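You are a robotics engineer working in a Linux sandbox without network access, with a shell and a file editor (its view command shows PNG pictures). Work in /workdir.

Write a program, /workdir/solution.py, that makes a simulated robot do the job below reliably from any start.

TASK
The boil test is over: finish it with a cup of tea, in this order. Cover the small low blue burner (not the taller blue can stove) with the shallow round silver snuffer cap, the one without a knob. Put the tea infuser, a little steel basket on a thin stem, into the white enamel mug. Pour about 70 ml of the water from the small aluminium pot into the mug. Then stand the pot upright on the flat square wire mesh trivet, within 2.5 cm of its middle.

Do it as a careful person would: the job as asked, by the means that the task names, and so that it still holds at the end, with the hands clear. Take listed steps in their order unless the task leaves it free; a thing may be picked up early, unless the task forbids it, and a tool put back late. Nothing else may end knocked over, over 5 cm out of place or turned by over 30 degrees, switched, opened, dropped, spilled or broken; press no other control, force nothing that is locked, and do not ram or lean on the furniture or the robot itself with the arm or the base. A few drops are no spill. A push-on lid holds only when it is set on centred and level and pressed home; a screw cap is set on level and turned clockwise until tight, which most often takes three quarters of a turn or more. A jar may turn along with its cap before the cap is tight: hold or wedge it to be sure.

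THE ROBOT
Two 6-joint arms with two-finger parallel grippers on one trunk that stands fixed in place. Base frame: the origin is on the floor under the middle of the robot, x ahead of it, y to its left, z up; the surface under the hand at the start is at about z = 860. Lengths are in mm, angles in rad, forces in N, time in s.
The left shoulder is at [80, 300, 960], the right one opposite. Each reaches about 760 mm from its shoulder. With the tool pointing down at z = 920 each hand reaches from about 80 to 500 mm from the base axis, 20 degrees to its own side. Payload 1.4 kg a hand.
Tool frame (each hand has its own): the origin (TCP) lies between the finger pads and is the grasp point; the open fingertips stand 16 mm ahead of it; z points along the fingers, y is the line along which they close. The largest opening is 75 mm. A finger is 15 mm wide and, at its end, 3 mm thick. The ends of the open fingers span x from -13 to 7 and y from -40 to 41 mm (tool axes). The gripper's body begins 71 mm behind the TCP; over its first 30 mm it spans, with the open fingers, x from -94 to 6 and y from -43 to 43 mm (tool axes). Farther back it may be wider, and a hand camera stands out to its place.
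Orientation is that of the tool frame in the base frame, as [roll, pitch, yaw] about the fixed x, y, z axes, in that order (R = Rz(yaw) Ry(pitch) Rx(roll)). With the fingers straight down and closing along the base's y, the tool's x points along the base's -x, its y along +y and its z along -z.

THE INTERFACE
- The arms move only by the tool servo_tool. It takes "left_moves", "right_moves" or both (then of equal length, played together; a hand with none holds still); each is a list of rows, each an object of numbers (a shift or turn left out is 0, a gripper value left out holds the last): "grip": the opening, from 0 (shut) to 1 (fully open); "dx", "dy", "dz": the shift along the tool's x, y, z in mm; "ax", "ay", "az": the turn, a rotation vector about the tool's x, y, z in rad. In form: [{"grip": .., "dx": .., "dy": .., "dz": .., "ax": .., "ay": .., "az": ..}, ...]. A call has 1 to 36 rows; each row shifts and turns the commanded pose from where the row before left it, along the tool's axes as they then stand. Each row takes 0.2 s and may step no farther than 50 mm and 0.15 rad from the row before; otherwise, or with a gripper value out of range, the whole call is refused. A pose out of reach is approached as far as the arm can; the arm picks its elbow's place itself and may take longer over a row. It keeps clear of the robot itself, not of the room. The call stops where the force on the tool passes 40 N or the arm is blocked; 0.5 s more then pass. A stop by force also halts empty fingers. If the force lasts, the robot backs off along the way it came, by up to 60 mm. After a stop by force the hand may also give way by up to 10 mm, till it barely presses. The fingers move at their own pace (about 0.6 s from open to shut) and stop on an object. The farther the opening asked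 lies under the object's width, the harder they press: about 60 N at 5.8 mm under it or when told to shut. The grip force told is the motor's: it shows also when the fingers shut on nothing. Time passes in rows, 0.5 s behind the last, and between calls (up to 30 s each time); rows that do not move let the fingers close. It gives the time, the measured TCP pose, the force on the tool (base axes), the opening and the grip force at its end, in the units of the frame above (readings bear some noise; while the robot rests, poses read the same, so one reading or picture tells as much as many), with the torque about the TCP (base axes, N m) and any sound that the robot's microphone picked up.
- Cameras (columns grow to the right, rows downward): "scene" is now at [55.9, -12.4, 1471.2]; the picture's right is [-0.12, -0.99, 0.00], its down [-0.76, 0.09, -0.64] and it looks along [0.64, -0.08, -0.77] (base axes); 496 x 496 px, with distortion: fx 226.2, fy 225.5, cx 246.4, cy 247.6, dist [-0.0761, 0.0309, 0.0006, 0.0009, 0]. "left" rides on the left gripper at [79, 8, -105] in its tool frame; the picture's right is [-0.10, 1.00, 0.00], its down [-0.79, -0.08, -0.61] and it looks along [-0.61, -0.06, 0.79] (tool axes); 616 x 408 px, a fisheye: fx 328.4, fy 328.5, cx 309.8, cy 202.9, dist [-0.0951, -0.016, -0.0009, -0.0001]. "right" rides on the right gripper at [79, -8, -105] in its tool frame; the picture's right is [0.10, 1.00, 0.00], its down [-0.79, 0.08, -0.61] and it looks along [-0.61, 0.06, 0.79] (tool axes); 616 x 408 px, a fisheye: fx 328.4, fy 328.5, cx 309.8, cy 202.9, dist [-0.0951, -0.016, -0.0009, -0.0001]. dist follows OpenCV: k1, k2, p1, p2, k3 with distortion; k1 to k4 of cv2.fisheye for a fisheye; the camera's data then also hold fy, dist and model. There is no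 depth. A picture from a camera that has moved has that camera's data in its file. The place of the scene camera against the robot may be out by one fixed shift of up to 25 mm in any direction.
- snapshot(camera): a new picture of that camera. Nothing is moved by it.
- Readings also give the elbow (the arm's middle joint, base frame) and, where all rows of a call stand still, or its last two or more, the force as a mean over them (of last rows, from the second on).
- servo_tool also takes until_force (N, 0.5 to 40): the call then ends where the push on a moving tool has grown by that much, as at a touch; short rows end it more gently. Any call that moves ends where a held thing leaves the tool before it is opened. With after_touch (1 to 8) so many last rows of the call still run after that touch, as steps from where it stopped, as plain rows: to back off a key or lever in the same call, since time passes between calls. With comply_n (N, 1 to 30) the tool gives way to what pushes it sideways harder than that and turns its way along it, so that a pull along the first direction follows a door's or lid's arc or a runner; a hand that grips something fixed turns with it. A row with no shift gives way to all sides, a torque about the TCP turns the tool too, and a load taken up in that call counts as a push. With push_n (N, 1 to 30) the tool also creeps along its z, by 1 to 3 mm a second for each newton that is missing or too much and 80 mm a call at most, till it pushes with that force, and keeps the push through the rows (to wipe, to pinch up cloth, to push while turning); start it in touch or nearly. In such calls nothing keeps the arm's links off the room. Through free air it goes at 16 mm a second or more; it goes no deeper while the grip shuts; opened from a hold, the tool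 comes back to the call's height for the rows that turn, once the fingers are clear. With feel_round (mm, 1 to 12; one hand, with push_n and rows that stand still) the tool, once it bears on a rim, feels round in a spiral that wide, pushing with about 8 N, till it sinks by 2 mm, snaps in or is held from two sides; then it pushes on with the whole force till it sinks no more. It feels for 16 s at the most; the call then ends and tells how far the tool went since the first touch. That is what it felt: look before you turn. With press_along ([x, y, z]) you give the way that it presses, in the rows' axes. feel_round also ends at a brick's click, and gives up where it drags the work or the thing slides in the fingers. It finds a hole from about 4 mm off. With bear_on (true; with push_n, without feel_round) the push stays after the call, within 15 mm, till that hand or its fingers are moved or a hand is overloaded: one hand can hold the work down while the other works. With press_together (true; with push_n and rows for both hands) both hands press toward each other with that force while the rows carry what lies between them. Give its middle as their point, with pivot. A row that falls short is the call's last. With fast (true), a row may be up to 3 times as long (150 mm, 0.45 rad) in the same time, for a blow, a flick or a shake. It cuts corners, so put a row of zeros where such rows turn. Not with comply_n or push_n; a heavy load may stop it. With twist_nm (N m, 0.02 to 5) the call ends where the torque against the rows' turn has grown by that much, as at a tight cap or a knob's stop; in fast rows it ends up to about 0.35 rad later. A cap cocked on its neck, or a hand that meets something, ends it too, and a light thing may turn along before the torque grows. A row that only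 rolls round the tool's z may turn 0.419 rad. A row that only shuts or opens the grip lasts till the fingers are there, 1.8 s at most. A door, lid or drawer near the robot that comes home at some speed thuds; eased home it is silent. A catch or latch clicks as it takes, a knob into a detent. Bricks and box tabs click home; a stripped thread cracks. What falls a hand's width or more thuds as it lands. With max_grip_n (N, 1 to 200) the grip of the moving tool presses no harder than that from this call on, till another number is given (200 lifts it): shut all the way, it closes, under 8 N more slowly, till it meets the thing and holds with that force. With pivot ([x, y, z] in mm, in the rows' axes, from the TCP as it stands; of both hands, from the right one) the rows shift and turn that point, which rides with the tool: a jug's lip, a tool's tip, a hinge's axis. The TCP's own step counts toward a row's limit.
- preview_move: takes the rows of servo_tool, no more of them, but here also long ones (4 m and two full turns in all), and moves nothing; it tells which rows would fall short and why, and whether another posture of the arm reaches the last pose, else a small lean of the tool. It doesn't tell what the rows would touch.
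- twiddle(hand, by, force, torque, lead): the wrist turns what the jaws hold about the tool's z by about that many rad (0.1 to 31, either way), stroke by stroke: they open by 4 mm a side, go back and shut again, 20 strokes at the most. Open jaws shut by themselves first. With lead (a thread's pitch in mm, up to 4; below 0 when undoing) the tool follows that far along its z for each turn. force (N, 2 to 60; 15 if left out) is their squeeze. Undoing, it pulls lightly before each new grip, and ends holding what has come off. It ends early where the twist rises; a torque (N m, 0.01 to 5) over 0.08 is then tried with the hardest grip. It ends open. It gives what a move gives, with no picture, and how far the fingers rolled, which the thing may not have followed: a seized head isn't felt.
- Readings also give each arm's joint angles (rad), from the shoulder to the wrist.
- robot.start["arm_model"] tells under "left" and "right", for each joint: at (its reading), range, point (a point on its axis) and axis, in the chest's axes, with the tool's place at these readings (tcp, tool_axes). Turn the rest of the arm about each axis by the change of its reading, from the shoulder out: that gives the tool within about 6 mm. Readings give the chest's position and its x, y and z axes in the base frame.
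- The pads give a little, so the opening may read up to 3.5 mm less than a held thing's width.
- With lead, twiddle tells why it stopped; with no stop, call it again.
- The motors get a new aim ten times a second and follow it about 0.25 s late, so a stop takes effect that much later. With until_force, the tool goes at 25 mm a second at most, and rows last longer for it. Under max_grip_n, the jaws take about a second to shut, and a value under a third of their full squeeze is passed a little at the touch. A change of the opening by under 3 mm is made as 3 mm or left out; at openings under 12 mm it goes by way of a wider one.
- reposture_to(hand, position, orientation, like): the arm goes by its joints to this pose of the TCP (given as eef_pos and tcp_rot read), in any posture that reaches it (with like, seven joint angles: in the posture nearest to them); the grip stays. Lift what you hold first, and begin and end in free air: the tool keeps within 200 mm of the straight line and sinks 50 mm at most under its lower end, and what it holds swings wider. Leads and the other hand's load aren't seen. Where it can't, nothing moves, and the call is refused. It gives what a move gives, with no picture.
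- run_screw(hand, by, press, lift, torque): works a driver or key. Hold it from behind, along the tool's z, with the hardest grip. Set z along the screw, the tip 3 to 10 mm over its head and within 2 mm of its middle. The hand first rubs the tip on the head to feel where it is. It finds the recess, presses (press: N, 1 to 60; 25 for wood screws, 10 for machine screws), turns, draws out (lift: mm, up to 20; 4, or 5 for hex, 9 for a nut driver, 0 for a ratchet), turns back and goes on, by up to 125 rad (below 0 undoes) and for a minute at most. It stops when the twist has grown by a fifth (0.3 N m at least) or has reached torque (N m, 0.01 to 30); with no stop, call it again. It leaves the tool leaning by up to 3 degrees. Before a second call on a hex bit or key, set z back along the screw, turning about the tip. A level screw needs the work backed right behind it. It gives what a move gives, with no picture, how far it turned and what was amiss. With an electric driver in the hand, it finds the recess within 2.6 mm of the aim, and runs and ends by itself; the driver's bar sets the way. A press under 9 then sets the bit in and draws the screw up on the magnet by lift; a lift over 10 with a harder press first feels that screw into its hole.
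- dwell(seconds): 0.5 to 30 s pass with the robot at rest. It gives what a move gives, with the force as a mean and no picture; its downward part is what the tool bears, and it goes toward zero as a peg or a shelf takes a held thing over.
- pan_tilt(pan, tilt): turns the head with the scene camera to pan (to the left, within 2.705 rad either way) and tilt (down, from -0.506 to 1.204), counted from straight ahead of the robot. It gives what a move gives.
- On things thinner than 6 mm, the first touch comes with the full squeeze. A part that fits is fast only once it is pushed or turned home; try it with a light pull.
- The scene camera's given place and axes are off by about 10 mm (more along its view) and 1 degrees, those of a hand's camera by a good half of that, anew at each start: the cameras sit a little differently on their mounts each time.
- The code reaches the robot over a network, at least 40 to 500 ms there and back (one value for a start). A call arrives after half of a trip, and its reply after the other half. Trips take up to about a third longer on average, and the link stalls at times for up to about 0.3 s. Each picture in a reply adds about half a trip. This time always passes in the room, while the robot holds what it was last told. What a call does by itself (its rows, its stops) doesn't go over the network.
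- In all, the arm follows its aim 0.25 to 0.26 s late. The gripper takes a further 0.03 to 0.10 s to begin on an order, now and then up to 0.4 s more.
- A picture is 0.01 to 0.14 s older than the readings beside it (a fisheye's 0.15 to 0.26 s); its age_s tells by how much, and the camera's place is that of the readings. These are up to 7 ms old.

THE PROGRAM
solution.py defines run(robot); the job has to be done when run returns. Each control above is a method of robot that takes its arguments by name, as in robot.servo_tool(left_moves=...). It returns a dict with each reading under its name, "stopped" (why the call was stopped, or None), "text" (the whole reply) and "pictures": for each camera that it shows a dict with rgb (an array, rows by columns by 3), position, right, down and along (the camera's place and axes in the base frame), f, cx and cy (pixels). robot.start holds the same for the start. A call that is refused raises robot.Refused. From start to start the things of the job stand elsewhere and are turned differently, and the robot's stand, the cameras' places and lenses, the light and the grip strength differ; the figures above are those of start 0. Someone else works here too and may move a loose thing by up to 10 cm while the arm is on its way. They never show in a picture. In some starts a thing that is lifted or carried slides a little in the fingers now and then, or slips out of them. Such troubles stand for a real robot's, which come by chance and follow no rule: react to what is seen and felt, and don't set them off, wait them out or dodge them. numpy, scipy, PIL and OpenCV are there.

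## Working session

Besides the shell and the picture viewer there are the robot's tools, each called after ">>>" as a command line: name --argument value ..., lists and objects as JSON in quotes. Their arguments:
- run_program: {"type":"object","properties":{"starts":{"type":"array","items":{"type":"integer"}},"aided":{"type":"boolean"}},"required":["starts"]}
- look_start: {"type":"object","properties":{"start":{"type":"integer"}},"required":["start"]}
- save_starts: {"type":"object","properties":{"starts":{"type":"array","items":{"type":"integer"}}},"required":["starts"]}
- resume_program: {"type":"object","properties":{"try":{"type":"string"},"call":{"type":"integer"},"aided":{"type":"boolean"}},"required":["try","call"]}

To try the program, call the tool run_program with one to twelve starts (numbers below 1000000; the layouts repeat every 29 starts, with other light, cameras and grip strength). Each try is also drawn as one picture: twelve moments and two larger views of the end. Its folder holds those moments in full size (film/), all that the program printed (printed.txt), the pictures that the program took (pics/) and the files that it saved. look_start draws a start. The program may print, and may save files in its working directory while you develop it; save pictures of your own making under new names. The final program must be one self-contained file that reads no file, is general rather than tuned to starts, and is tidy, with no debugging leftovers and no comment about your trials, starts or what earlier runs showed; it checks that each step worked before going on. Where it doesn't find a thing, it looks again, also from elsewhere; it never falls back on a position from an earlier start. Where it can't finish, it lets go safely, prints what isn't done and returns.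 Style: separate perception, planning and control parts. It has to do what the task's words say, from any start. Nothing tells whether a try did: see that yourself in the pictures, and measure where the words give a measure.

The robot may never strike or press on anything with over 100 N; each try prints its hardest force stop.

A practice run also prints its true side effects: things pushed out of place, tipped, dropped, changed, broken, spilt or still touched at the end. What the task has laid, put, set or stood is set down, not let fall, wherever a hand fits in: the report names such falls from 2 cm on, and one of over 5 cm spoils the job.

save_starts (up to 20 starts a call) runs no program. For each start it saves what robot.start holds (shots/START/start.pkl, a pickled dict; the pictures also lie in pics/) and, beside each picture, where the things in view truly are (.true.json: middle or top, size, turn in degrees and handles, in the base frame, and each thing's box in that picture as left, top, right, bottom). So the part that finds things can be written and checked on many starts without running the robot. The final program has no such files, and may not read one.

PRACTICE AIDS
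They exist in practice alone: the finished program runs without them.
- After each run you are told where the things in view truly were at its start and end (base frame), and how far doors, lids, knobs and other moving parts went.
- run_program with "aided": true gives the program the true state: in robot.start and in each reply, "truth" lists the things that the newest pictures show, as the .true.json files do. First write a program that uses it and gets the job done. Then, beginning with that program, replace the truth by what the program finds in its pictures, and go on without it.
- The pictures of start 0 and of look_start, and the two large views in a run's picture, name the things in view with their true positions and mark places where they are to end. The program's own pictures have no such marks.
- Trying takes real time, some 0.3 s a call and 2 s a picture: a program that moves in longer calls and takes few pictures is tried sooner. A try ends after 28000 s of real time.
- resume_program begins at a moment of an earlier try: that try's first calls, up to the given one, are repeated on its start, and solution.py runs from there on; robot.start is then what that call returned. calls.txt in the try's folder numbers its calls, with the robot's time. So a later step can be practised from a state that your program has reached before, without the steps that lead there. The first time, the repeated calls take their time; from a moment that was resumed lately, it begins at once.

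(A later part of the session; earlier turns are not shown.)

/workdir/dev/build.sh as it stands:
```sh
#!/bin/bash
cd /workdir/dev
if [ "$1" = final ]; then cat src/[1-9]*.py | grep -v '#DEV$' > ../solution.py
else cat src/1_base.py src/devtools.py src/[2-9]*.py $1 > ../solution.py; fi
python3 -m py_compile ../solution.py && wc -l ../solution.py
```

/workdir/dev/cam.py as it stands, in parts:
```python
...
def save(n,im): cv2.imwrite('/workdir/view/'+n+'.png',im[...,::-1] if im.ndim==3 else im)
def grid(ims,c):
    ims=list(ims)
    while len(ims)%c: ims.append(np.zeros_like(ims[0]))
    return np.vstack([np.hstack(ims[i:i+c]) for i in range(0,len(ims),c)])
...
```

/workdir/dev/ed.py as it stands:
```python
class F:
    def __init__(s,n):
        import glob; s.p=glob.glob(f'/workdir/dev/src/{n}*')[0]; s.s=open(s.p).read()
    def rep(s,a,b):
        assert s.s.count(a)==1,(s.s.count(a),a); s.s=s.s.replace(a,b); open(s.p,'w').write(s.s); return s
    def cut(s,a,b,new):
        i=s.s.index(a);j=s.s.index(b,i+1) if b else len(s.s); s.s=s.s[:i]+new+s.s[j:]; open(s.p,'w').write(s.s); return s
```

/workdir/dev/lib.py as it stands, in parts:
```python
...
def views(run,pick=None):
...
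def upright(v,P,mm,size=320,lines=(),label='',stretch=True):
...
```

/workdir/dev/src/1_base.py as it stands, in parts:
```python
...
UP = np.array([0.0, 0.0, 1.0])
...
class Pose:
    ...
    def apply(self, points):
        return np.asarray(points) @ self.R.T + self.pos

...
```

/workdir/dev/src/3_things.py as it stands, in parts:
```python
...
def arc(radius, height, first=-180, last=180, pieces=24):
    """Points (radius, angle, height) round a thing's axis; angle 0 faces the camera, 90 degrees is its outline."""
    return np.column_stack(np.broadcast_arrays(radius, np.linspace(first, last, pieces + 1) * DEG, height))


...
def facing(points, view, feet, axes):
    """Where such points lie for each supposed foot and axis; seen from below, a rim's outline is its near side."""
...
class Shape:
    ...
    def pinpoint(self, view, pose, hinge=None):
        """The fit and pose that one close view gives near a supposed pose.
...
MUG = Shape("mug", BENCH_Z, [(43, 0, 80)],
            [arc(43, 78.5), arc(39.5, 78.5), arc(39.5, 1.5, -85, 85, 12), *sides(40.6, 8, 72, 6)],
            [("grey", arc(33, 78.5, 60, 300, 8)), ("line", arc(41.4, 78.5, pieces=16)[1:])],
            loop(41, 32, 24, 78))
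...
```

>>> run_program --starts '[58,59,60,61]'

```text
start 58: the program ran to its end; ended at 454 s after 224 calls; force stops 0; side effects: none; picture: runs/049_start58/film.png
truly, at the start (base frame, mm): silver snuffer cap middle [626.0, 78.0, 871.0], turned 127.0 degrees; small blue burner middle [604.0, -21.0, 873.0], turned -23.0 degrees; steel tea infuser middle [535.0, 124.0, 912.0], turned 135.0 degrees; enamel mug middle [514.0, -343.0, 900.0], turned -36.0 degrees; aluminium pot middle [655.0, -151.0, 891.0], turned -160.0 degrees; mesh trivet top top [495.0, -70.0, 862.0], turned -90.0 degrees; lighter trigger middle [617.0, 390.0, 881.0], slid to -0.0 (shut 0.0, open 3.0); green long lighter middle [619.0, 363.0, 870.0], turned -86.0 degrees; square mesh trivet middle [495.0, -70.0, 861.0], turned -90.0 degrees; stopwatch reset button middle [722.0, 415.0, 878.0], slid to -0.0 (shut 0.0, open 2.0); aluminium pot lid middle [745.0, 305.0, 870.0], turned -90.0 degrees; grey stopwatch middle [735.0, 400.0, 868.0], turned -102.0 degrees; scale power button middle [669.0, -282.0, 876.0], slid to -0.0 (shut 0.0, open 2.0); small measuring cup middle [795.0, 205.0, 880.0], turned -70.0 degrees; notebook middle [735.0, 535.0, 866.0], turned -86.0 degrees; pen middle [815.0, 400.0, 865.0], turned -82.0 degrees
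truly, at the end (base frame, mm): silver snuffer cap middle [604.0, -20.0, 879.0], turned 69.0 degrees; small blue burner middle [604.0, -21.0, 873.0], turned -23.0 degrees; steel tea infuser middle [490.0, -331.0, 916.0], turned 88.0 degrees; enamel mug middle [514.0, -343.0, 900.0], turned -36.0 degrees; aluminium pot middle [501.0, -73.0, 891.0], turned -128.0 degrees; mesh trivet top top [495.0, -70.0, 862.0], turned -90.0 degrees; lighter trigger middle [617.0, 390.0, 881.0], slid to -0.0 (shut 0.0, open 3.0); green long lighter middle [619.0, 363.0, 870.0], turned -86.0 degrees; teaspoon middle [605.0, -600.0, 867.0], turned -87.0 degrees; scale power button middle [669.0, -282.0, 876.0], slid to -0.0 (shut 0.0, open 2.0); square mesh trivet middle [495.0, -70.0, 861.0], turned -90.0 degrees
truly, parts that move: lighter trigger slides from 0 (shut) to 3 (open) mm: -0 at the start, -0 to -0 on the way, -0 at the end; stopwatch reset button slides from 0 (shut) to 2 (open) mm: -0 at the start, -0 to -0 on the way, -0 at the end; scale power button slides from 0 (shut) to 2 (open) mm: -0 at the start, -0 to -0 on the way, -0 at the end; stopwatch start button slides from 0 (shut) to 2 (open) mm: -0 at the start, -0 to -0 on the way, -0 at the end; scale tare button slides from 0 (shut) to 2 (open) mm: -0 at the start, -0 to -0 on the way, -0 at the end
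Done, with about 70 ml in the mug

start 59: the program ran to its end; ended at 721 s after 330 calls; force stops 0; side effects: none; picture: runs/049_start59/film.png
truly, at the start (base frame, mm): silver snuffer cap middle [622.0, 147.0, 871.0], turned -111.0 degrees; small blue burner middle [626.0, 8.0, 873.0], turned -140.0 degrees; steel tea infuser middle [540.0, 152.0, 912.0], turned -136.0 degrees; enamel mug middle [556.0, -243.0, 900.0], turned 116.0 degrees; aluminium pot middle [757.0, -48.0, 891.0], turned 93.0 degrees; mesh trivet top top [495.0, 30.0, 862.0], turned -90.0 degrees; square mesh trivet middle [495.0, 30.0, 861.0], turned -90.0 degrees; lighter trigger middle [617.0, 490.0, 881.0], slid to -0.0 (shut 0.0, open 3.0); scale power button middle [669.0, -182.0, 876.0], slid to -0.0 (shut 0.0, open 2.0); scale tare button middle [693.0, -265.0, 876.0], slid to -0.0 (shut 0.0, open 2.0); green long lighter middle [619.0, 463.0, 870.0], turned -86.0 degrees; teaspoon middle [605.0, -500.0, 867.0], turned -87.0 degrees; white bottle cap middle [740.0, -345.0, 867.0], turned -90.0 degrees; black digital scale middle [736.0, -207.0, 869.0], turned -74.0 degrees; aluminium pot lid middle [745.0, 405.0, 870.0], turned -90.0 degrees; stopwatch start button middle [717.0, 492.0, 878.0], slid to -0.0 (shut 0.0, open 2.0)
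truly, at the end (base frame, mm): silver snuffer cap middle [627.0, 10.0, 879.0], turned -122.0 degrees; small blue burner middle [626.0, 8.0, 873.0], turned -140.0 degrees; steel tea infuser middle [479.0, -236.0, 916.0], turned 167.0 degrees; enamel mug middle [488.0, -217.0, 900.0], turned 118.0 degrees; aluminium pot middle [493.0, 31.0, 891.0], turned 86.0 degrees; mesh trivet top top [495.0, 30.0, 862.0], turned -90.0 degrees; lighter trigger middle [617.0, 490.0, 881.0], slid to -0.0 (shut 0.0, open 3.0); teaspoon middle [605.0, -500.0, 867.0], turned -87.0 degrees; green long lighter middle [619.0, 463.0, 870.0], turned -86.0 degrees; sponge middle [640.0, -665.0, 876.0]
truly, parts that move: lighter trigger slides from 0 (shut) to 3 (open) mm: -0 at the start, -0 to -0 on the way, -0 at the end; scale power button slides from 0 (shut) to 2 (open) mm: -0 at the start, -0 to -0 on the way, -0 at the end; scale tare button slides from 0 (shut) to 2 (open) mm: -0 at the start, -0 to -0 on the way, -0 at the end; stopwatch start button slides from 0 (shut) to 2 (open) mm: -0 at the start, -0 to -0 on the way, -0 at the end; stopwatch reset button slides from 0 (shut) to 2 (open) mm: -0 at the start, -0 to -0 on the way, -0 at the end; thermometer power button slides from 0 (shut) to 2 (open) mm: -0 at the start, -0 to -0 on the way, -0 at the end; thermometer unit button slides from 0 (shut) to 2 (open) mm: -0 at the start, -0 to -0 on the way, -0 at the end
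Done, with about 70 ml in the mug

start 60: the program ran to its end; ended at 470 s after 228 calls; force stops 0; side effects: none; picture: runs/049_start60/film.png
truly, at the start (base frame, mm): silver snuffer cap middle [693.0, 229.0, 871.0], turned -57.0 degrees; small blue burner middle [656.0, 140.0, 873.0], turned 167.0 degrees; steel tea infuser middle [499.0, 216.0, 912.0], turned 125.0 degrees; enamel mug middle [513.0, -174.0, 900.0], turned 161.0 degrees; aluminium pot middle [664.0, -11.0, 891.0], turned -83.0 degrees; mesh trivet top top [495.0, 80.0, 862.0], turned -90.0 degrees; square mesh trivet middle [495.0, 80.0, 861.0], turned -90.0 degrees; teaspoon middle [605.0, -450.0, 867.0], turned -87.0 degrees; scale tare button middle [693.0, -215.0, 876.0], slid to -0.0 (shut 0.0, open 2.0); scale power button middle [669.0, -132.0, 876.0], slid to -0.0 (shut 0.0, open 2.0); lighter trigger middle [617.0, 540.0, 881.0], slid to -0.0 (shut 0.0, open 3.0); green long lighter middle [619.0, 513.0, 870.0], turned -86.0 degrees; white bottle cap middle [740.0, -295.0, 867.0], turned -90.0 degrees; aluminium heat sheet middle [694.0, 80.0, 861.0], turned -90.0 degrees; black digital scale middle [736.0, -157.0, 869.0], turned -74.0 degrees; aluminium pot lid middle [745.0, 455.0, 870.0], turned -90.0 degrees
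truly, at the end (base frame, mm): silver snuffer cap middle [655.0, 140.0, 879.0], turned -30.0 degrees; small blue burner middle [656.0, 140.0, 873.0], turned 167.0 degrees; steel tea infuser middle [512.0, -182.0, 916.0], turned 88.0 degrees; enamel mug middle [513.0, -174.0, 900.0], turned 161.0 degrees; aluminium pot middle [502.0, 81.0, 891.0], turned -67.0 degrees; mesh trivet top top [495.0, 80.0, 862.0], turned -90.0 degrees; teaspoon middle [605.0, -450.0, 867.0], turned -87.0 degrees; green long lighter middle [619.0, 513.0, 870.0], turned -86.0 degrees; sponge middle [640.0, -615.0, 876.0]; square mesh trivet middle [495.0, 80.0, 861.0], turned -90.0 degrees
truly, parts that move: scale tare button slides from 0 (shut) to 2 (open) mm: -0 at the start, -0 to -0 on the way, -0 at the end; scale power button slides from 0 (shut) to 2 (open) mm: -0 at the start, -0 to -0 on the way, -0 at the end; lighter trigger slides from 0 (shut) to 3 (open) mm: -0 at the start, -0 to -0 on the way, -0 at the end; thermometer power button slides from 0 (shut) to 2 (open) mm: -0 at the start, -0 to -0 on the way, -0 at the end; stopwatch start button slides from 0 (shut) to 2 (open) mm: -0 at the start, -0 to -0 on the way, -0 at the end
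Done, with about 68 ml in the mug

start 61: the program ran to its end; ended at 403 s after 200 calls; force stops 0; side effects: none; picture: runs/049_start61/film.png
truly, at the start (base frame, mm): silver snuffer cap middle [668.0, 132.0, 871.0], turned 37.0 degrees; small blue burner middle [600.0, -40.0, 873.0], turned -171.0 degrees; steel tea infuser middle [423.0, 55.0, 912.0], turned -67.0 degrees; enamel mug middle [447.0, -202.0, 900.0], turned -41.0 degrees; aluminium pot middle [713.0, -102.0, 891.0], turned 149.0 degrees; mesh trivet top top [495.0, -20.0, 862.0], turned -90.0 degrees; lighter trigger middle [617.0, 440.0, 881.0], slid to -0.0 (shut 0.0, open 3.0); green long lighter middle [619.0, 413.0, 870.0], turned -86.0 degrees; square mesh trivet middle [495.0, -20.0, 861.0], turned -90.0 degrees; stopwatch start button middle [717.0, 442.0, 878.0], slid to -0.0 (shut 0.0, open 2.0); aluminium pot lid middle [745.0, 355.0, 870.0], turned -90.0 degrees; stopwatch reset button middle [722.0, 465.0, 878.0], slid to -0.0 (shut 0.0, open 2.0); scale power button middle [669.0, -232.0, 876.0], slid to -0.0 (shut 0.0, open 2.0); grey stopwatch middle [735.0, 450.0, 868.0], turned -102.0 degrees; scale tare button middle [693.0, -315.0, 876.0], slid to -0.0 (shut 0.0, open 2.0); small measuring cup middle [795.0, 255.0, 880.0], turned -70.0 degrees
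truly, at the end (base frame, mm): silver snuffer cap middle [600.0, -40.0, 879.0], turned 10.0 degrees; small blue burner middle [600.0, -40.0, 873.0], turned -171.0 degrees; steel tea infuser middle [419.0, -198.0, 916.0], turned -96.0 degrees; enamel mug middle [447.0, -202.0, 900.0], turned -41.0 degrees; aluminium pot middle [490.0, -26.0, 891.0], turned 142.0 degrees; mesh trivet top top [495.0, -20.0, 862.0], turned -90.0 degrees; green long lighter middle [619.0, 413.0, 870.0], turned -86.0 degrees; teaspoon middle [605.0, -550.0, 867.0], turned -87.0 degrees; scale tare button middle [693.0, -315.0, 876.0], slid to -0.0 (shut 0.0, open 2.0)
truly, parts that move: lighter trigger slides from 0 (shut) to 3 (open) mm: -0 at the start, -0 to -0 on the way, -0 at the end; stopwatch start button slides from 0 (shut) to 2 (open) mm: -0 at the start, -0 to -0 on the way, -0 at the end; stopwatch reset button slides from 0 (shut) to 2 (open) mm: -0 at the start, -0 to -0 on the way, -0 at the end; scale power button slides from 0 (shut) to 2 (open) mm: -0 at the start, -0 to -0 on the way, -0 at the end; scale tare button slides from 0 (shut) to 2 (open) mm: -0 at the start, -0 to -0 on the way, -0 at the end
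Done, with about 72 ml in the mug
```

```bash
cd /workdir; cp solution.py dev/old/final_049.py; tail -n 20 runs/049*/printed.txt
```

```text
==> runs/049_start58/printed.txt <==
Done, with about 70 ml in the mug

==> runs/049_start59/printed.txt <==
Done, with about 70 ml in the mug

==> runs/049_start60/printed.txt <==
Done, with about 68 ml in the mug

==> runs/049_start61/printed.txt <==
Done, with about 72 ml in the mug
```

View /workdir/runs/049_start59/film.png

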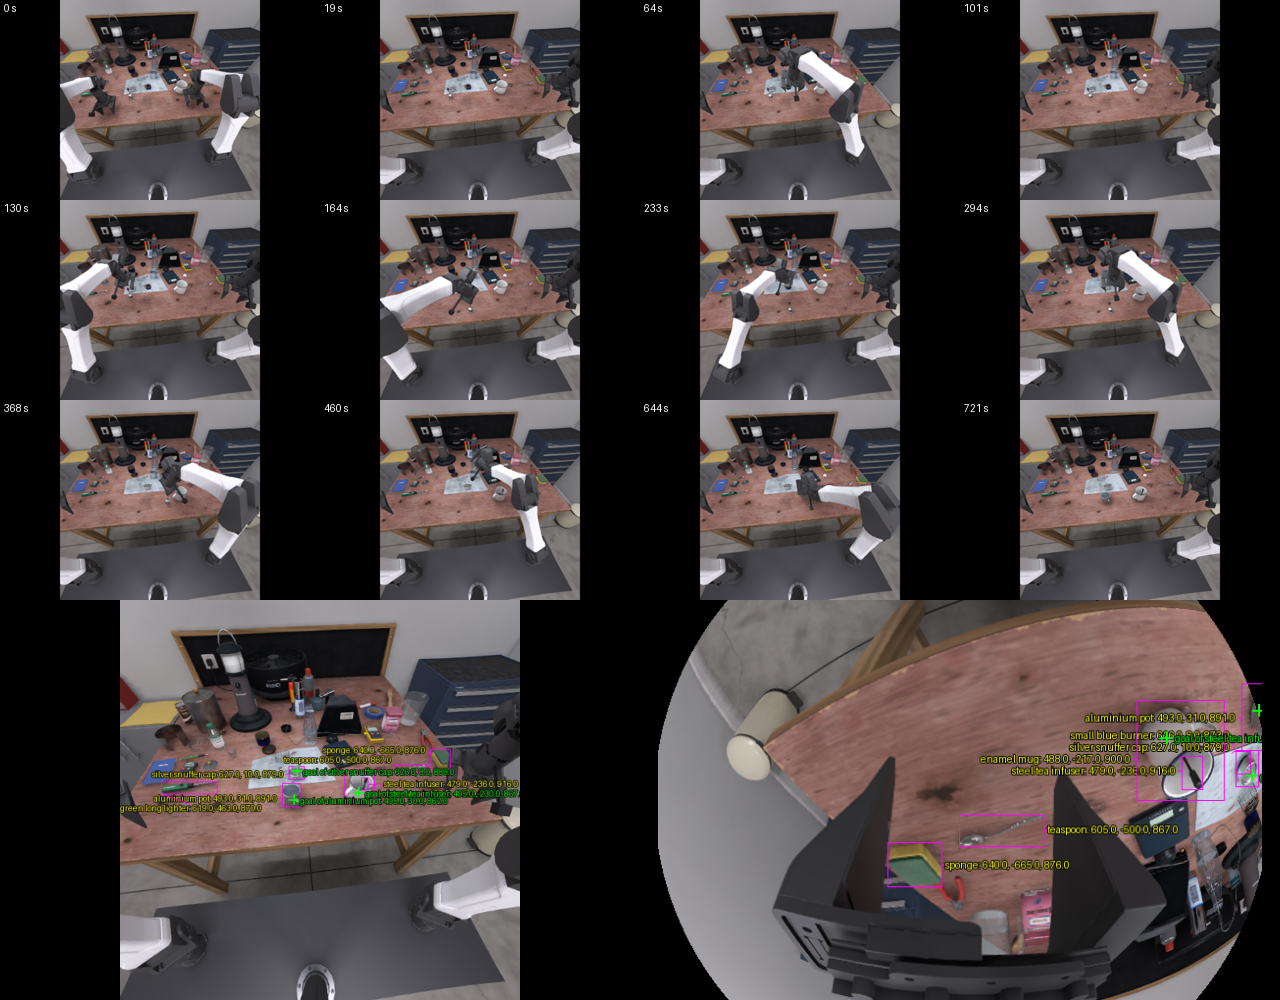

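```bash
cd /workdir/runs/049_start59; ls pics | tail -6; ls pics | wc -l; ls film; cat pics/$(ls pics | grep json | tail -1) | tr -d ' \n' | cut -c1-600; tail -3 calls.txt | cut -c1-200
```

```text
368_right.json
368_right.png
371_right.json
371_right.png
375_right.json
375_right.png
128
00_0s.png
01_19s.png
02_64s.png
03_101s.png
04_130s.png
05_164s.png
06_233s.png
07_294s.png
08_368s.png
09_460s.png
10_644s.png
11_721s.png
{"position":[395.0,34.6,1055.8],"right":[0.3926,0.5089,0.7661],"down":[0.2565,-0.8606,0.44],"along":[0.8832,0.0237,-0.4685],"f":328.4,"cx":309.8,"cy":202.9,"fy":328.5,"dist":[-0.0951,-0.016,-0.0009,-0.0001],"model":"fisheye","age_s":0.22}
328 712.9 s servo_tool
329 713.2 s snapshot
330 720.7 s servo_tool
```

```bash
cd /workdir/dev; cat > t38.py <<'E'
from lib import *
import re
ims=[]
for r in ['047_start48','047_start49','047_start50','047_start52','048_start54','048_start55','048_start56','048_start76']:
    L=open(f'../runs/{r}/log.txt').read();v=views(r,lambda i,d:d['tag']=='after')[-1]
    S=pickle.load(open(f'../runs/{r}/states.pkl','rb'));m=S[max(S)]['at']['mug'];p=MUG.pinpoint(v,Pose(np.array(m[0]),np.array(m[1])))[1]
    po=float(re.findall(r'POURED (\S+)',L)[-1])
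    marks=[facing(arc(38.3,3.5+V*1000/np.pi/38.3**2,130,230,3),v,p.pos[None],UP) for V in (0,50,70,90)]
    ims.append(upright(v,p.apply(UP*72),42,400,marks,f'{r[9:]} {po:.0f}'))
save('a',grid(ims,4))
E
python3 t38.py
```

```text
(no output)
```

View /workdir/view/a.png

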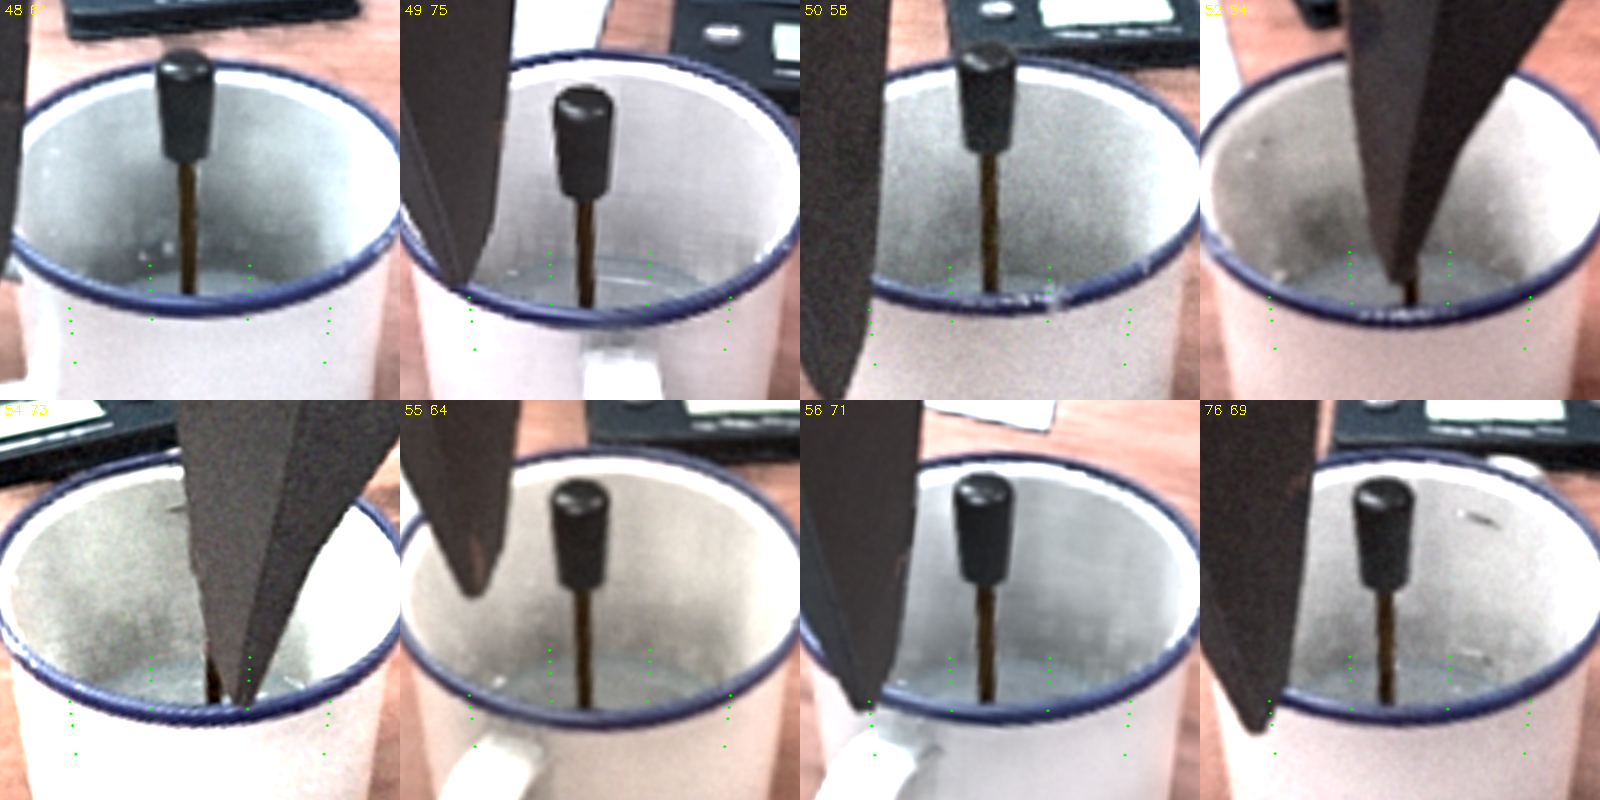

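```bash
cd /workdir/dev; python3 - <<'E'
from ed import F
F(7).rep("""                self.poured = self.WANTED if volume is None else self.poured + self.before_pour - volume
""","""                if volume is None:
                    print("The water left in the pot can't be made out; the amount is reckoned from the pot's tilt")
                self.poured = self.WANTED if volume is None else self.poured + self.before_pour - volume
""")
E
./build.sh final; cp ../solution.py old/final_050.py
```

```text
1932 ../solution.py
```

>>> run_program --starts '[62,63,64,65]'

```text
start 62: the program ran to its end; ended at 552 s after 265 calls; force stops 0; side effects: none; picture: runs/050_start62/film.png
truly, at the start (base frame, mm): silver snuffer cap middle [626.0, 174.0, 871.0], turned -172.0 degrees; small blue burner middle [628.0, 45.0, 873.0], turned -80.0 degrees; steel tea infuser middle [382.0, 184.0, 912.0], turned -81.0 degrees; enamel mug middle [440.0, -160.0, 900.0], turned -108.0 degrees; aluminium pot middle [720.0, -56.0, 891.0], turned -17.0 degrees; mesh trivet top top [495.0, 30.0, 862.0], turned -90.0 degrees; square mesh trivet middle [495.0, 30.0, 861.0], turned -90.0 degrees; scale power button middle [669.0, -182.0, 876.0], slid to -0.0 (shut 0.0, open 2.0); scale tare button middle [693.0, -265.0, 876.0], slid to -0.0 (shut 0.0, open 2.0); green long lighter middle [619.0, 463.0, 870.0], turned -86.0 degrees; teaspoon middle [605.0, -500.0, 867.0], turned -87.0 degrees; white bottle cap middle [740.0, -345.0, 867.0], turned -90.0 degrees; black digital scale middle [736.0, -207.0, 869.0], turned -74.0 degrees; aluminium pot lid middle [745.0, 405.0, 870.0], turned -90.0 degrees; grey stopwatch middle [735.0, 500.0, 868.0],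 turned -102.0 degrees; aluminium heat sheet middle [694.0, 30.0, 861.0], turned -90.0 degrees
truly, at the end (base frame, mm): silver snuffer cap middle [628.0, 45.0, 879.0], turned 177.0 degrees; small blue burner middle [628.0, 45.0, 873.0], turned -79.0 degrees; steel tea infuser middle [430.0, -151.0, 916.0], turned -115.0 degrees; enamel mug middle [440.0, -160.0, 900.0], turned -108.0 degrees; aluminium pot middle [492.0, 31.0, 891.0], turned 47.0 degrees; mesh trivet top top [495.0, 30.0, 862.0], turned -90.0 degrees; teaspoon middle [605.0, -500.0, 867.0], turned -87.0 degrees; lighter trigger middle [617.0, 490.0, 881.0], slid to -0.0 (shut 0.0, open 3.0); green long lighter middle [619.0, 463.0, 870.0], turned -86.0 degrees; sponge middle [640.0, -665.0, 876.0]
truly, parts that move: scale power button slides from 0 (shut) to 2 (open) mm: -0 at the start, -0 to -0 on the way, -0 at the end; scale tare button slides from 0 (shut) to 2 (open) mm: -0 at the start, -0 to -0 on the way, -0 at the end; lighter trigger slides from 0 (shut) to 3 (open) mm: -0 at the start, -0 to -0 on the way, -0 at the end; stopwatch start button slides from 0 (shut) to 2 (open) mm: -0 at the start, -0 to -0 on the way, -0 at the end
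Done, with about 71 ml in the mug

start 63: the program ran to its end; ended at 415 s after 211 calls; force stops 0; side effects: none; picture: runs/050_start63/film.png
truly, at the start (base frame, mm): silver snuffer cap middle [625.0, 105.0, 871.0], turned 62.0 degrees; small blue burner middle [646.0, 13.0, 873.0], turned -89.0 degrees; steel tea infuser middle [358.0, 122.0, 912.0], turned 79.0 degrees; enamel mug middle [383.0, -279.0, 900.0], turned -166.0 degrees; aluminium pot middle [667.0, -93.0, 891.0], turned 49.0 degrees; mesh trivet top top [495.0, -20.0, 862.0], turned -90.0 degrees; scale power button middle [669.0, -232.0, 876.0], slid to -0.0 (shut 0.0, open 2.0); scale tare button middle [693.0, -315.0, 876.0], slid to -0.0 (shut 0.0, open 2.0); black digital scale middle [736.0, -257.0, 869.0], turned -74.0 degrees; white bottle cap middle [740.0, -395.0, 867.0], turned -90.0 degrees; green long lighter middle [619.0, 413.0, 870.0], turned -86.0 degrees; square mesh trivet middle [495.0, -20.0, 861.0], turned -90.0 degrees; teaspoon middle [605.0, -550.0, 867.0], turned -87.0 degrees; aluminium heat sheet middle [694.0, -20.0, 861.0], turned -90.0 degrees; stopwatch start button middle [717.0, 442.0, 878.0], slid to -0.0 (shut 0.0, open 2.0); aluminium pot lid middle [745.0, 355.0, 870.0], turned -90.0 degrees
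truly, at the end (base frame, mm): silver snuffer cap middle [645.0, 12.0, 879.0], turned 54.0 degrees; small blue burner middle [646.0, 13.0, 873.0], turned -89.0 degrees; steel tea infuser middle [382.0, -276.0, 916.0], turned 29.0 degrees; enamel mug middle [383.0, -279.0, 900.0], turned -166.0 degrees; aluminium pot middle [494.0, -15.0, 891.0], turned 62.0 degrees; mesh trivet top top [495.0, -20.0, 862.0], turned -90.0 degrees; lighter trigger middle [617.0, 440.0, 881.0], slid to -0.0 (shut 0.0, open 3.0); green long lighter middle [619.0, 413.0, 870.0], turned -86.0 degrees; teaspoon middle [605.0, -550.0, 867.0], turned -87.0 degrees
truly, parts that move: scale power button slides from 0 (shut) to 2 (open) mm: -0 at the start, -0 to -0 on the way, -0 at the end; scale tare button slides from 0 (shut) to 2 (open) mm: -0 at the start, -0 to -0 on the way, -0 at the end; stopwatch start button slides from 0 (shut) to 2 (open) mm: -0 at the start, -0 to -0 on the way, -0 at the end; thermometer unit button slides from 0 (shut) to 2 (open) mm: -0 at the start, -0 to -0 on the way, -0 at the end; lighter trigger slides from 0 (shut) to 3 (open) mm: -0 at the start, -0 to -0 on the way, -0 at the end; stopwatch reset button slides from 0 (shut) to 2 (open) mm: -0 at the start, -0 to -0 on the way, -0 at the end
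Done, with about 68 ml in the mug

start 64: the program ran to its end; ended at 434 s after 221 calls; force stops 0; side effects: none; picture: runs/050_start64/film.png
truly, at the start (base frame, mm): silver snuffer cap middle [648.0, 71.0, 871.0], turned -111.0 degrees; small blue burner middle [629.0, -50.0, 873.0], turned -123.0 degrees; steel tea infuser middle [418.0, 114.0, 912.0], turned 30.0 degrees; enamel mug middle [392.0, -263.0, 900.0], turned 71.0 degrees; aluminium pot middle [621.0, -149.0, 891.0], turned -141.0 degrees; mesh trivet top top [495.0, -70.0, 862.0], turned -90.0 degrees; scale power button middle [669.0, -282.0, 876.0], slid to -0.0 (shut 0.0, open 2.0); scale tare button middle [693.0, -365.0, 876.0], slid to -0.0 (shut 0.0, open 2.0); square mesh trivet middle [495.0, -70.0, 861.0], turned -90.0 degrees; black digital scale middle [736.0, -307.0, 869.0], turned -74.0 degrees; green long lighter middle [619.0, 363.0, 870.0], turned -86.0 degrees; white bottle cap middle [740.0, -445.0, 867.0], turned -90.0 degrees; aluminium heat sheet middle [694.0, -70.0, 861.0], turned -90.0 degrees; teaspoon middle [605.0, -600.0, 867.0], turned -87.0 degrees; aluminium pot lid middle [745.0, 305.0, 870.0], turned -90.0 degrees; grey stopwatch middle [735.0, 400.0, 868.0], turned -102.0 degrees
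truly, at the end (base frame, mm): silver snuffer cap middle [630.0, -52.0, 879.0], turned -126.0 degrees; small blue burner middle [629.0, -50.0, 873.0], turned -123.0 degrees; steel tea infuser middle [374.0, -278.0, 916.0], turned -15.0 degrees; enamel mug middle [392.0, -263.0, 900.0], turned 71.0 degrees; aluminium pot middle [503.0, -74.0, 891.0], turned -137.0 degrees; mesh trivet top top [495.0, -70.0, 862.0], turned -90.0 degrees; lighter trigger middle [617.0, 390.0, 881.0], slid to -0.0 (shut 0.0, open 3.0); green long lighter middle [619.0, 363.0, 870.0], turned -86.0 degrees; teaspoon middle [605.0, -600.0, 867.0], turned -87.0 degrees; scale power button middle [669.0, -282.0, 876.0], slid to -0.0 (shut 0.0, open 2.0)
truly, parts that move: scale power button slides from 0 (shut) to 2 (open) mm: -0 at the start, -0 to -0 on the way, -0 at the end; scale tare button slides from 0 (shut) to 2 (open) mm: -0 at the start, -0 to -0 on the way, -0 at the end; lighter trigger slides from 0 (shut) to 3 (open) mm: -0 at the start, -0 to -0 on the way, -0 at the end; stopwatch start button slides from 0 (shut) to 2 (open) mm: -0 at the start, -0 to -0 on the way, -0 at the end; stopwatch reset button slides from 0 (shut) to 2 (open) mm: -0 at the start, -0 to -0 on the way, -0 at the end; thermometer power button slides from 0 (shut) to 2 (open) mm: -0 at the start, -0 to -0 on the way, -0 at the end
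Done, with about 72 ml in the mug

start 65: the program ran to its end; ended at 470 s after 232 calls; force stops 0; side effects: none; picture: runs/050_start65/film.png
truly, at the start (base frame, mm): silver snuffer cap middle [655.0, 129.0, 871.0], turned -78.0 degrees; small blue burner middle [599.0, -30.0, 873.0], turned -144.0 degrees; steel tea infuser middle [364.0, 151.0, 912.0], turned -9.0 degrees; enamel mug middle [490.0, -170.0, 900.0], turned 95.0 degrees; aluminium pot middle [704.0, -106.0, 891.0], turned 130.0 degrees; mesh trivet top top [495.0, -20.0, 862.0], turned -90.0 degrees; lighter trigger middle [617.0, 440.0, 881.0], slid to -0.0 (shut 0.0, open 3.0); green long lighter middle [619.0, 413.0, 870.0], turned -86.0 degrees; scale power button middle [669.0, -232.0, 876.0], slid to -0.0 (shut 0.0, open 2.0); square mesh trivet middle [495.0, -20.0, 861.0], turned -90.0 degrees; scale tare button middle [693.0, -315.0, 876.0], slid to -0.0 (shut 0.0, open 2.0); black digital scale middle [736.0, -257.0, 869.0], turned -74.0 degrees; teaspoon middle [605.0, -550.0, 867.0], turned -87.0 degrees; stopwatch start button middle [717.0, 442.0, 878.0], slid to -0.0 (shut 0.0, open 2.0); aluminium pot lid middle [745.0, 355.0, 870.0], turned -90.0 degrees; white bottle cap middle [740.0, -395.0, 867.0], turned -90.0 degrees
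truly, at the end (base frame, mm): silver snuffer cap middle [601.0, -30.0, 879.0], turned -93.0 degrees; small blue burner middle [599.0, -30.0, 873.0], turned -144.0 degrees; steel tea infuser middle [478.0, -191.0, 916.0], turned -50.0 degrees; enamel mug middle [490.0, -170.0, 900.0], turned 95.0 degrees; aluminium pot middle [494.0, -23.0, 891.0], turned 99.0 degrees; mesh trivet top top [495.0, -20.0, 862.0], turned -90.0 degrees; lighter trigger middle [617.0, 440.0, 881.0], slid to -0.0 (shut 0.0, open 3.0); green long lighter middle [619.0, 413.0, 870.0], turned -86.0 degrees; teaspoon middle [605.0, -550.0, 867.0], turned -87.0 degrees
truly, parts that move: lighter trigger slides from 0 (shut) to 3 (open) mm: -0 at the start, -0 to -0 on the way, -0 at the end; scale power button slides from 0 (shut) to 2 (open) mm: -0 at the start, -0 to -0 on the way, -0 at the end; scale tare button slides from 0 (shut) to 2 (open) mm: -0 at the start, -0 to -0 on the way, -0 at the end; stopwatch start button slides from 0 (shut) to 2 (open) mm: -0 at the start, -0 to -0 on the way, -0 at the end; stopwatch reset button slides from 0 (shut) to 2 (open) mm: -0 at the start, -0 to -0 on the way, -0 at the end
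Done, with about 61 ml in the mug
```

>>> run_program --starts '[66,67,68,69]'

```text
start 66: the program ran to its end; ended at 605 s after 259 calls; force stops 0; side effects: none; picture: runs/051_start66/film.png
truly, at the start (base frame, mm): silver snuffer cap middle [644.0, 91.0, 871.0], turned 91.0 degrees; small blue burner middle [610.0, -7.0, 873.0], turned 22.0 degrees; steel tea infuser middle [493.0, 218.0, 912.0], turned 159.0 degrees; enamel mug middle [423.0, -235.0, 900.0], turned -154.0 degrees; aluminium pot middle [757.0, -93.0, 891.0], turned 20.0 degrees; mesh trivet top top [495.0, -20.0, 862.0], turned -90.0 degrees; scale power button middle [669.0, -232.0, 876.0], slid to -0.0 (shut 0.0, open 2.0); scale tare button middle [693.0, -315.0, 876.0], slid to -0.0 (shut 0.0, open 2.0); black digital scale middle [736.0, -257.0, 869.0], turned -74.0 degrees; white bottle cap middle [740.0, -395.0, 867.0], turned -90.0 degrees; green long lighter middle [619.0, 413.0, 870.0], turned -86.0 degrees; square mesh trivet middle [495.0, -20.0, 861.0], turned -90.0 degrees; teaspoon middle [605.0, -550.0, 867.0], turned -87.0 degrees; aluminium heat sheet middle [694.0, -20.0, 861.0], turned -90.0 degrees; stopwatch start button middle [717.0, 442.0, 878.0], slid to -0.0 (shut 0.0, open 2.0); aluminium pot lid middle [745.0, 355.0, 870.0], turned -90.0 degrees
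truly, at the end (base frame, mm): silver snuffer cap middle [612.0, -8.0, 879.0], turned 82.0 degrees; small blue burner middle [610.0, -7.0, 873.0], turned 22.0 degrees; steel tea infuser middle [421.0, -226.0, 916.0], turned 114.0 degrees; enamel mug middle [423.0, -235.0, 900.0], turned -154.0 degrees; aluminium pot middle [493.0, -16.0, 891.0], turned 38.0 degrees; mesh trivet top top [495.0, -20.0, 862.0], turned -90.0 degrees; green long lighter middle [619.0, 413.0, 870.0], turned -86.0 degrees; teaspoon middle [605.0, -550.0, 867.0], turned -87.0 degrees; scale tare button middle [693.0, -315.0, 876.0], slid to -0.0 (shut 0.0, open 2.0)
truly, parts that move: scale power button slides from 0 (shut) to 2 (open) mm: -0 at the start, -0 to -0 on the way, -0 at the end; scale tare button slides from 0 (shut) to 2 (open) mm: -0 at the start, -0 to -0 on the way, -0 at the end; stopwatch start button slides from 0 (shut) to 2 (open) mm: -0 at the start, -0 to -0 on the way, -0 at the end; lighter trigger slides from 0 (shut) to 3 (open) mm: -0 at the start, -0 to -0 on the way, -0 at the end; stopwatch reset button slides from 0 (shut) to 2 (open) mm: -0 at the start, -0 to -0 on the way, -0 at the end
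Done, with about 65 ml in the mug

start 67: the program ran to its end; ended at 558 s after 263 calls; force stops 0; side effects: none; picture: runs/051_start67/film.png
truly, at the start (base frame, mm): silver snuffer cap middle [638.0, 127.0, 871.0], turned -66.0 degrees; small blue burner middle [631.0, 14.0, 873.0], turned -77.0 degrees; steel tea infuser middle [496.0, 120.0, 912.0], turned -43.0 degrees; enamel mug middle [395.0, -228.0, 900.0], turned -70.0 degrees; aluminium pot middle [763.0, -85.0, 891.0], turned 178.0 degrees; mesh trivet top top [495.0, -20.0, 862.0], turned -90.0 degrees; scale power button middle [669.0, -232.0, 876.0], slid to -0.0 (shut 0.0, open 2.0); scale tare button middle [693.0, -315.0, 876.0], slid to -0.0 (shut 0.0, open 2.0); black digital scale middle [736.0, -257.0, 869.0], turned -74.0 degrees; white bottle cap middle [740.0, -395.0, 867.0], turned -90.0 degrees; green long lighter middle [619.0, 413.0, 870.0], turned -86.0 degrees; square mesh trivet middle [495.0, -20.0, 861.0], turned -90.0 degrees; teaspoon middle [605.0, -550.0, 867.0], turned -87.0 degrees; aluminium heat sheet middle [694.0, -20.0, 861.0], turned -90.0 degrees; aluminium pot lid middle [745.0, 355.0, 870.0], turned -90.0 degrees; dark weighing dish middle [853.0, -231.0, 875.0], turned -90.0 degrees
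truly, at the end (base frame, mm): silver snuffer cap middle [630.0, 15.0, 879.0], turned -42.0 degrees; small blue burner middle [631.0, 14.0, 873.0], turned -77.0 degrees; steel tea infuser middle [383.0, -215.0, 916.0], turned -71.0 degrees; enamel mug middle [395.0, -228.0, 900.0], turned -71.0 degrees; aluminium pot middle [500.0, -25.0, 891.0], turned -142.0 degrees; mesh trivet top top [495.0, -20.0, 862.0], turned -90.0 degrees; lighter trigger middle [617.0, 440.0, 881.0], slid to -0.0 (shut 0.0, open 3.0); green long lighter middle [619.0, 413.0, 870.0], turned -86.0 degrees; teaspoon middle [605.0, -550.0, 867.0], turned -87.0 degrees; scale power button middle [669.0, -232.0, 876.0], slid to -0.0 (shut 0.0, open 2.0)
truly, parts that move: scale power button slides from 0 (shut) to 2 (open) mm: -0 at the start, -0 to -0 on the way, -0 at the end; scale tare button slides from 0 (shut) to 2 (open) mm: -0 at the start, -0 to -0 on the way, -0 at the end; thermometer power button slides from 0 (shut) to 2 (open) mm: -0 at the start, -0 to -0 on the way, -0 at the end; stopwatch start button slides from 0 (shut) to 2 (open) mm: -0 at the start, -0 to -0 on the way, -0 at the end; lighter trigger slides from 0 (shut) to 3 (open) mm: -0 at the start, -0 to -0 on the way, -0 at the end; stopwatch reset button slides from 0 (shut) to 2 (open) mm: -0 at the start, -0 to -0 on the way, -0 at the end
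Done, with about 72 ml in the mug

start 68: the program ran to its end; ended at 570 s after 245 calls; force stops 0; side effects: none; picture: runs/051_start68/film.png
truly, at the start (base frame, mm): silver snuffer cap middle [625.0, 161.0, 871.0], turned 47.0 degrees; small blue burner middle [647.0, 68.0, 873.0], turned 74.0 degrees; steel tea infuser middle [558.0, 241.0, 912.0], turned 31.0 degrees; enamel mug middle [495.0, -218.0, 900.0], turned 172.0 degrees; aluminium pot middle [615.0, -22.0, 891.0], turned 77.0 degrees; mesh trivet top top [495.0, 30.0, 862.0], turned -90.0 degrees; square mesh trivet middle [495.0, 30.0, 861.0], turned -90.0 degrees; lighter trigger middle [617.0, 490.0, 881.0], slid to -0.0 (shut 0.0, open 3.0); green long lighter middle [619.0, 463.0, 870.0], turned -86.0 degrees; aluminium pot lid middle [745.0, 405.0, 870.0], turned -90.0 degrees; teaspoon middle [605.0, -500.0, 867.0], turned -87.0 degrees; scale power button middle [669.0, -182.0, 876.0], slid to -0.0 (shut 0.0, open 2.0); aluminium heat sheet middle [694.0, 30.0, 861.0], turned -90.0 degrees; scale tare button middle [693.0, -265.0, 876.0], slid to -0.0 (shut 0.0, open 2.0); grey stopwatch middle [735.0, 500.0, 868.0], turned -102.0 degrees; small measuring cup middle [795.0, 305.0, 880.0], turned -70.0 degrees
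truly, at the end (base frame, mm): silver snuffer cap middle [647.0, 69.0, 879.0], turned -11.0 degrees; small blue burner middle [647.0, 68.0, 873.0], turned 74.0 degrees; steel tea infuser middle [497.0, -223.0, 916.0], turned -12.0 degrees; enamel mug middle [495.0, -218.0, 900.0], turned 172.0 degrees; aluminium pot middle [491.0, 29.0, 891.0], turned 93.0 degrees; mesh trivet top top [495.0, 30.0, 862.0], turned -90.0 degrees; teaspoon middle [605.0, -500.0, 867.0], turned -87.0 degrees; green long lighter middle [619.0, 463.0, 870.0], turned -86.0 degrees; sponge middle [640.0, -665.0, 876.0]
truly, parts that move: lighter trigger slides from 0 (shut) to 3 (open) mm: -0 at the start, -0 to -0 on the way, -0 at the end; scale power button slides from 0 (shut) to 2 (open) mm: -0 at the start, -0 to -0 on the way, -0 at the end; scale tare button slides from 0 (shut) to 2 (open) mm: -0 at the start, -0 to -0 on the way, -0 at the end; stopwatch start button slides from 0 (shut) to 2 (open) mm: -0 at the start, -0 to -0 on the way, -0 at the end; stopwatch reset button slides from 0 (shut) to 2 (open) mm: -0 at the start, -0 to -0 on the way, -0 at the end
Done, with about 65 ml in the mug

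start 69: the program ran to its end; ended at 572 s after 252 calls; force stops 0; side effects: none; picture: runs/051_start69/film.png
truly, at the start (base frame, mm): silver snuffer cap middle [683.0, 219.0, 871.0], turned -7.0 degrees; small blue burner middle [700.0, 145.0, 873.0], turned -90.0 degrees; steel tea infuser middle [426.0, 180.0, 912.0], turned -89.0 degrees; enamel mug middle [560.0, -24.0, 900.0], turned 75.0 degrees; aluminium pot middle [734.0, 50.0, 891.0], turned 159.0 degrees; mesh trivet top top [545.0, 130.0, 862.0], turned -90.0 degrees; square mesh trivet middle [545.0, 130.0, 861.0], turned -90.0 degrees; teaspoon middle [655.0, -400.0, 867.0], turned -87.0 degrees; aluminium heat sheet middle [744.0, 130.0, 861.0], turned -90.0 degrees; scale power button middle [719.0, -82.0, 876.0], slid to -0.0 (shut 0.0, open 2.0); sponge middle [690.0, -565.0, 876.0]; lighter trigger middle [667.0, 590.0, 881.0], slid to -0.0 (shut 0.0, open 3.0); white bottle cap middle [790.0, -245.0, 867.0], turned -90.0 degrees; green long lighter middle [669.0, 563.0, 870.0], turned -86.0 degrees; small mesh pot stand middle [789.0, 168.0, 880.0], turned -62.0 degrees; black digital scale middle [786.0, -107.0, 869.0], turned -74.0 degrees
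truly, at the end (base frame, mm): silver snuffer cap middle [698.0, 145.0, 879.0], turned -9.0 degrees; steel tea infuser middle [543.0, -44.0, 916.0], turned -114.0 degrees; enamel mug middle [560.0, -24.0, 900.0], turned 75.0 degrees; aluminium pot middle [541.0, 123.0, 891.0], turned 142.0 degrees; mesh trivet top top [545.0, 130.0, 862.0], turned -90.0 degrees; teaspoon middle [655.0, -400.0, 867.0], turned -87.0 degrees; square mesh trivet middle [545.0, 130.0, 861.0], turned -90.0 degrees; green long lighter middle [669.0, 563.0, 870.0], turned -86.0 degrees; sponge middle [690.0, -565.0, 876.0]
truly, parts that move: scale power button slides from 0 (shut) to 2 (open) mm: -0 at the start, -0 to -0 on the way, -0 at the end; lighter trigger slides from 0 (shut) to 3 (open) mm: -0 at the start, -0 to -0 on the way, -0 at the end; scale tare button slides from 0 (shut) to 2 (open) mm: -0 at the start, -0 to -0 on the way, -0 at the end
Done, with about 72 ml in the mug
```

```bash
cd /workdir/dev; cat > pics.py <<'E'
import sys,glob,cv2,numpy as np
from cam import save,grid
F=sorted(glob.glob(f'/workdir/runs/{sys.argv[1]}/pics/*.png'));a,b=int(sys.argv[2]),int(sys.argv[3]) or None
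ims=[]
for f in F[a:b]:
    im=cv2.resize(cv2.imread(f)[::-1,::-1,::-1],(370,245),interpolation=cv2.INTER_AREA);cv2.putText(im,f.split('/')[-1][:-4],(4,14),0,.5,(0,255,0));ims.append(im)
save('a',grid(ims,4))
E
python3 pics.py 050_start65 -16 0
```

```text
(no output)
```

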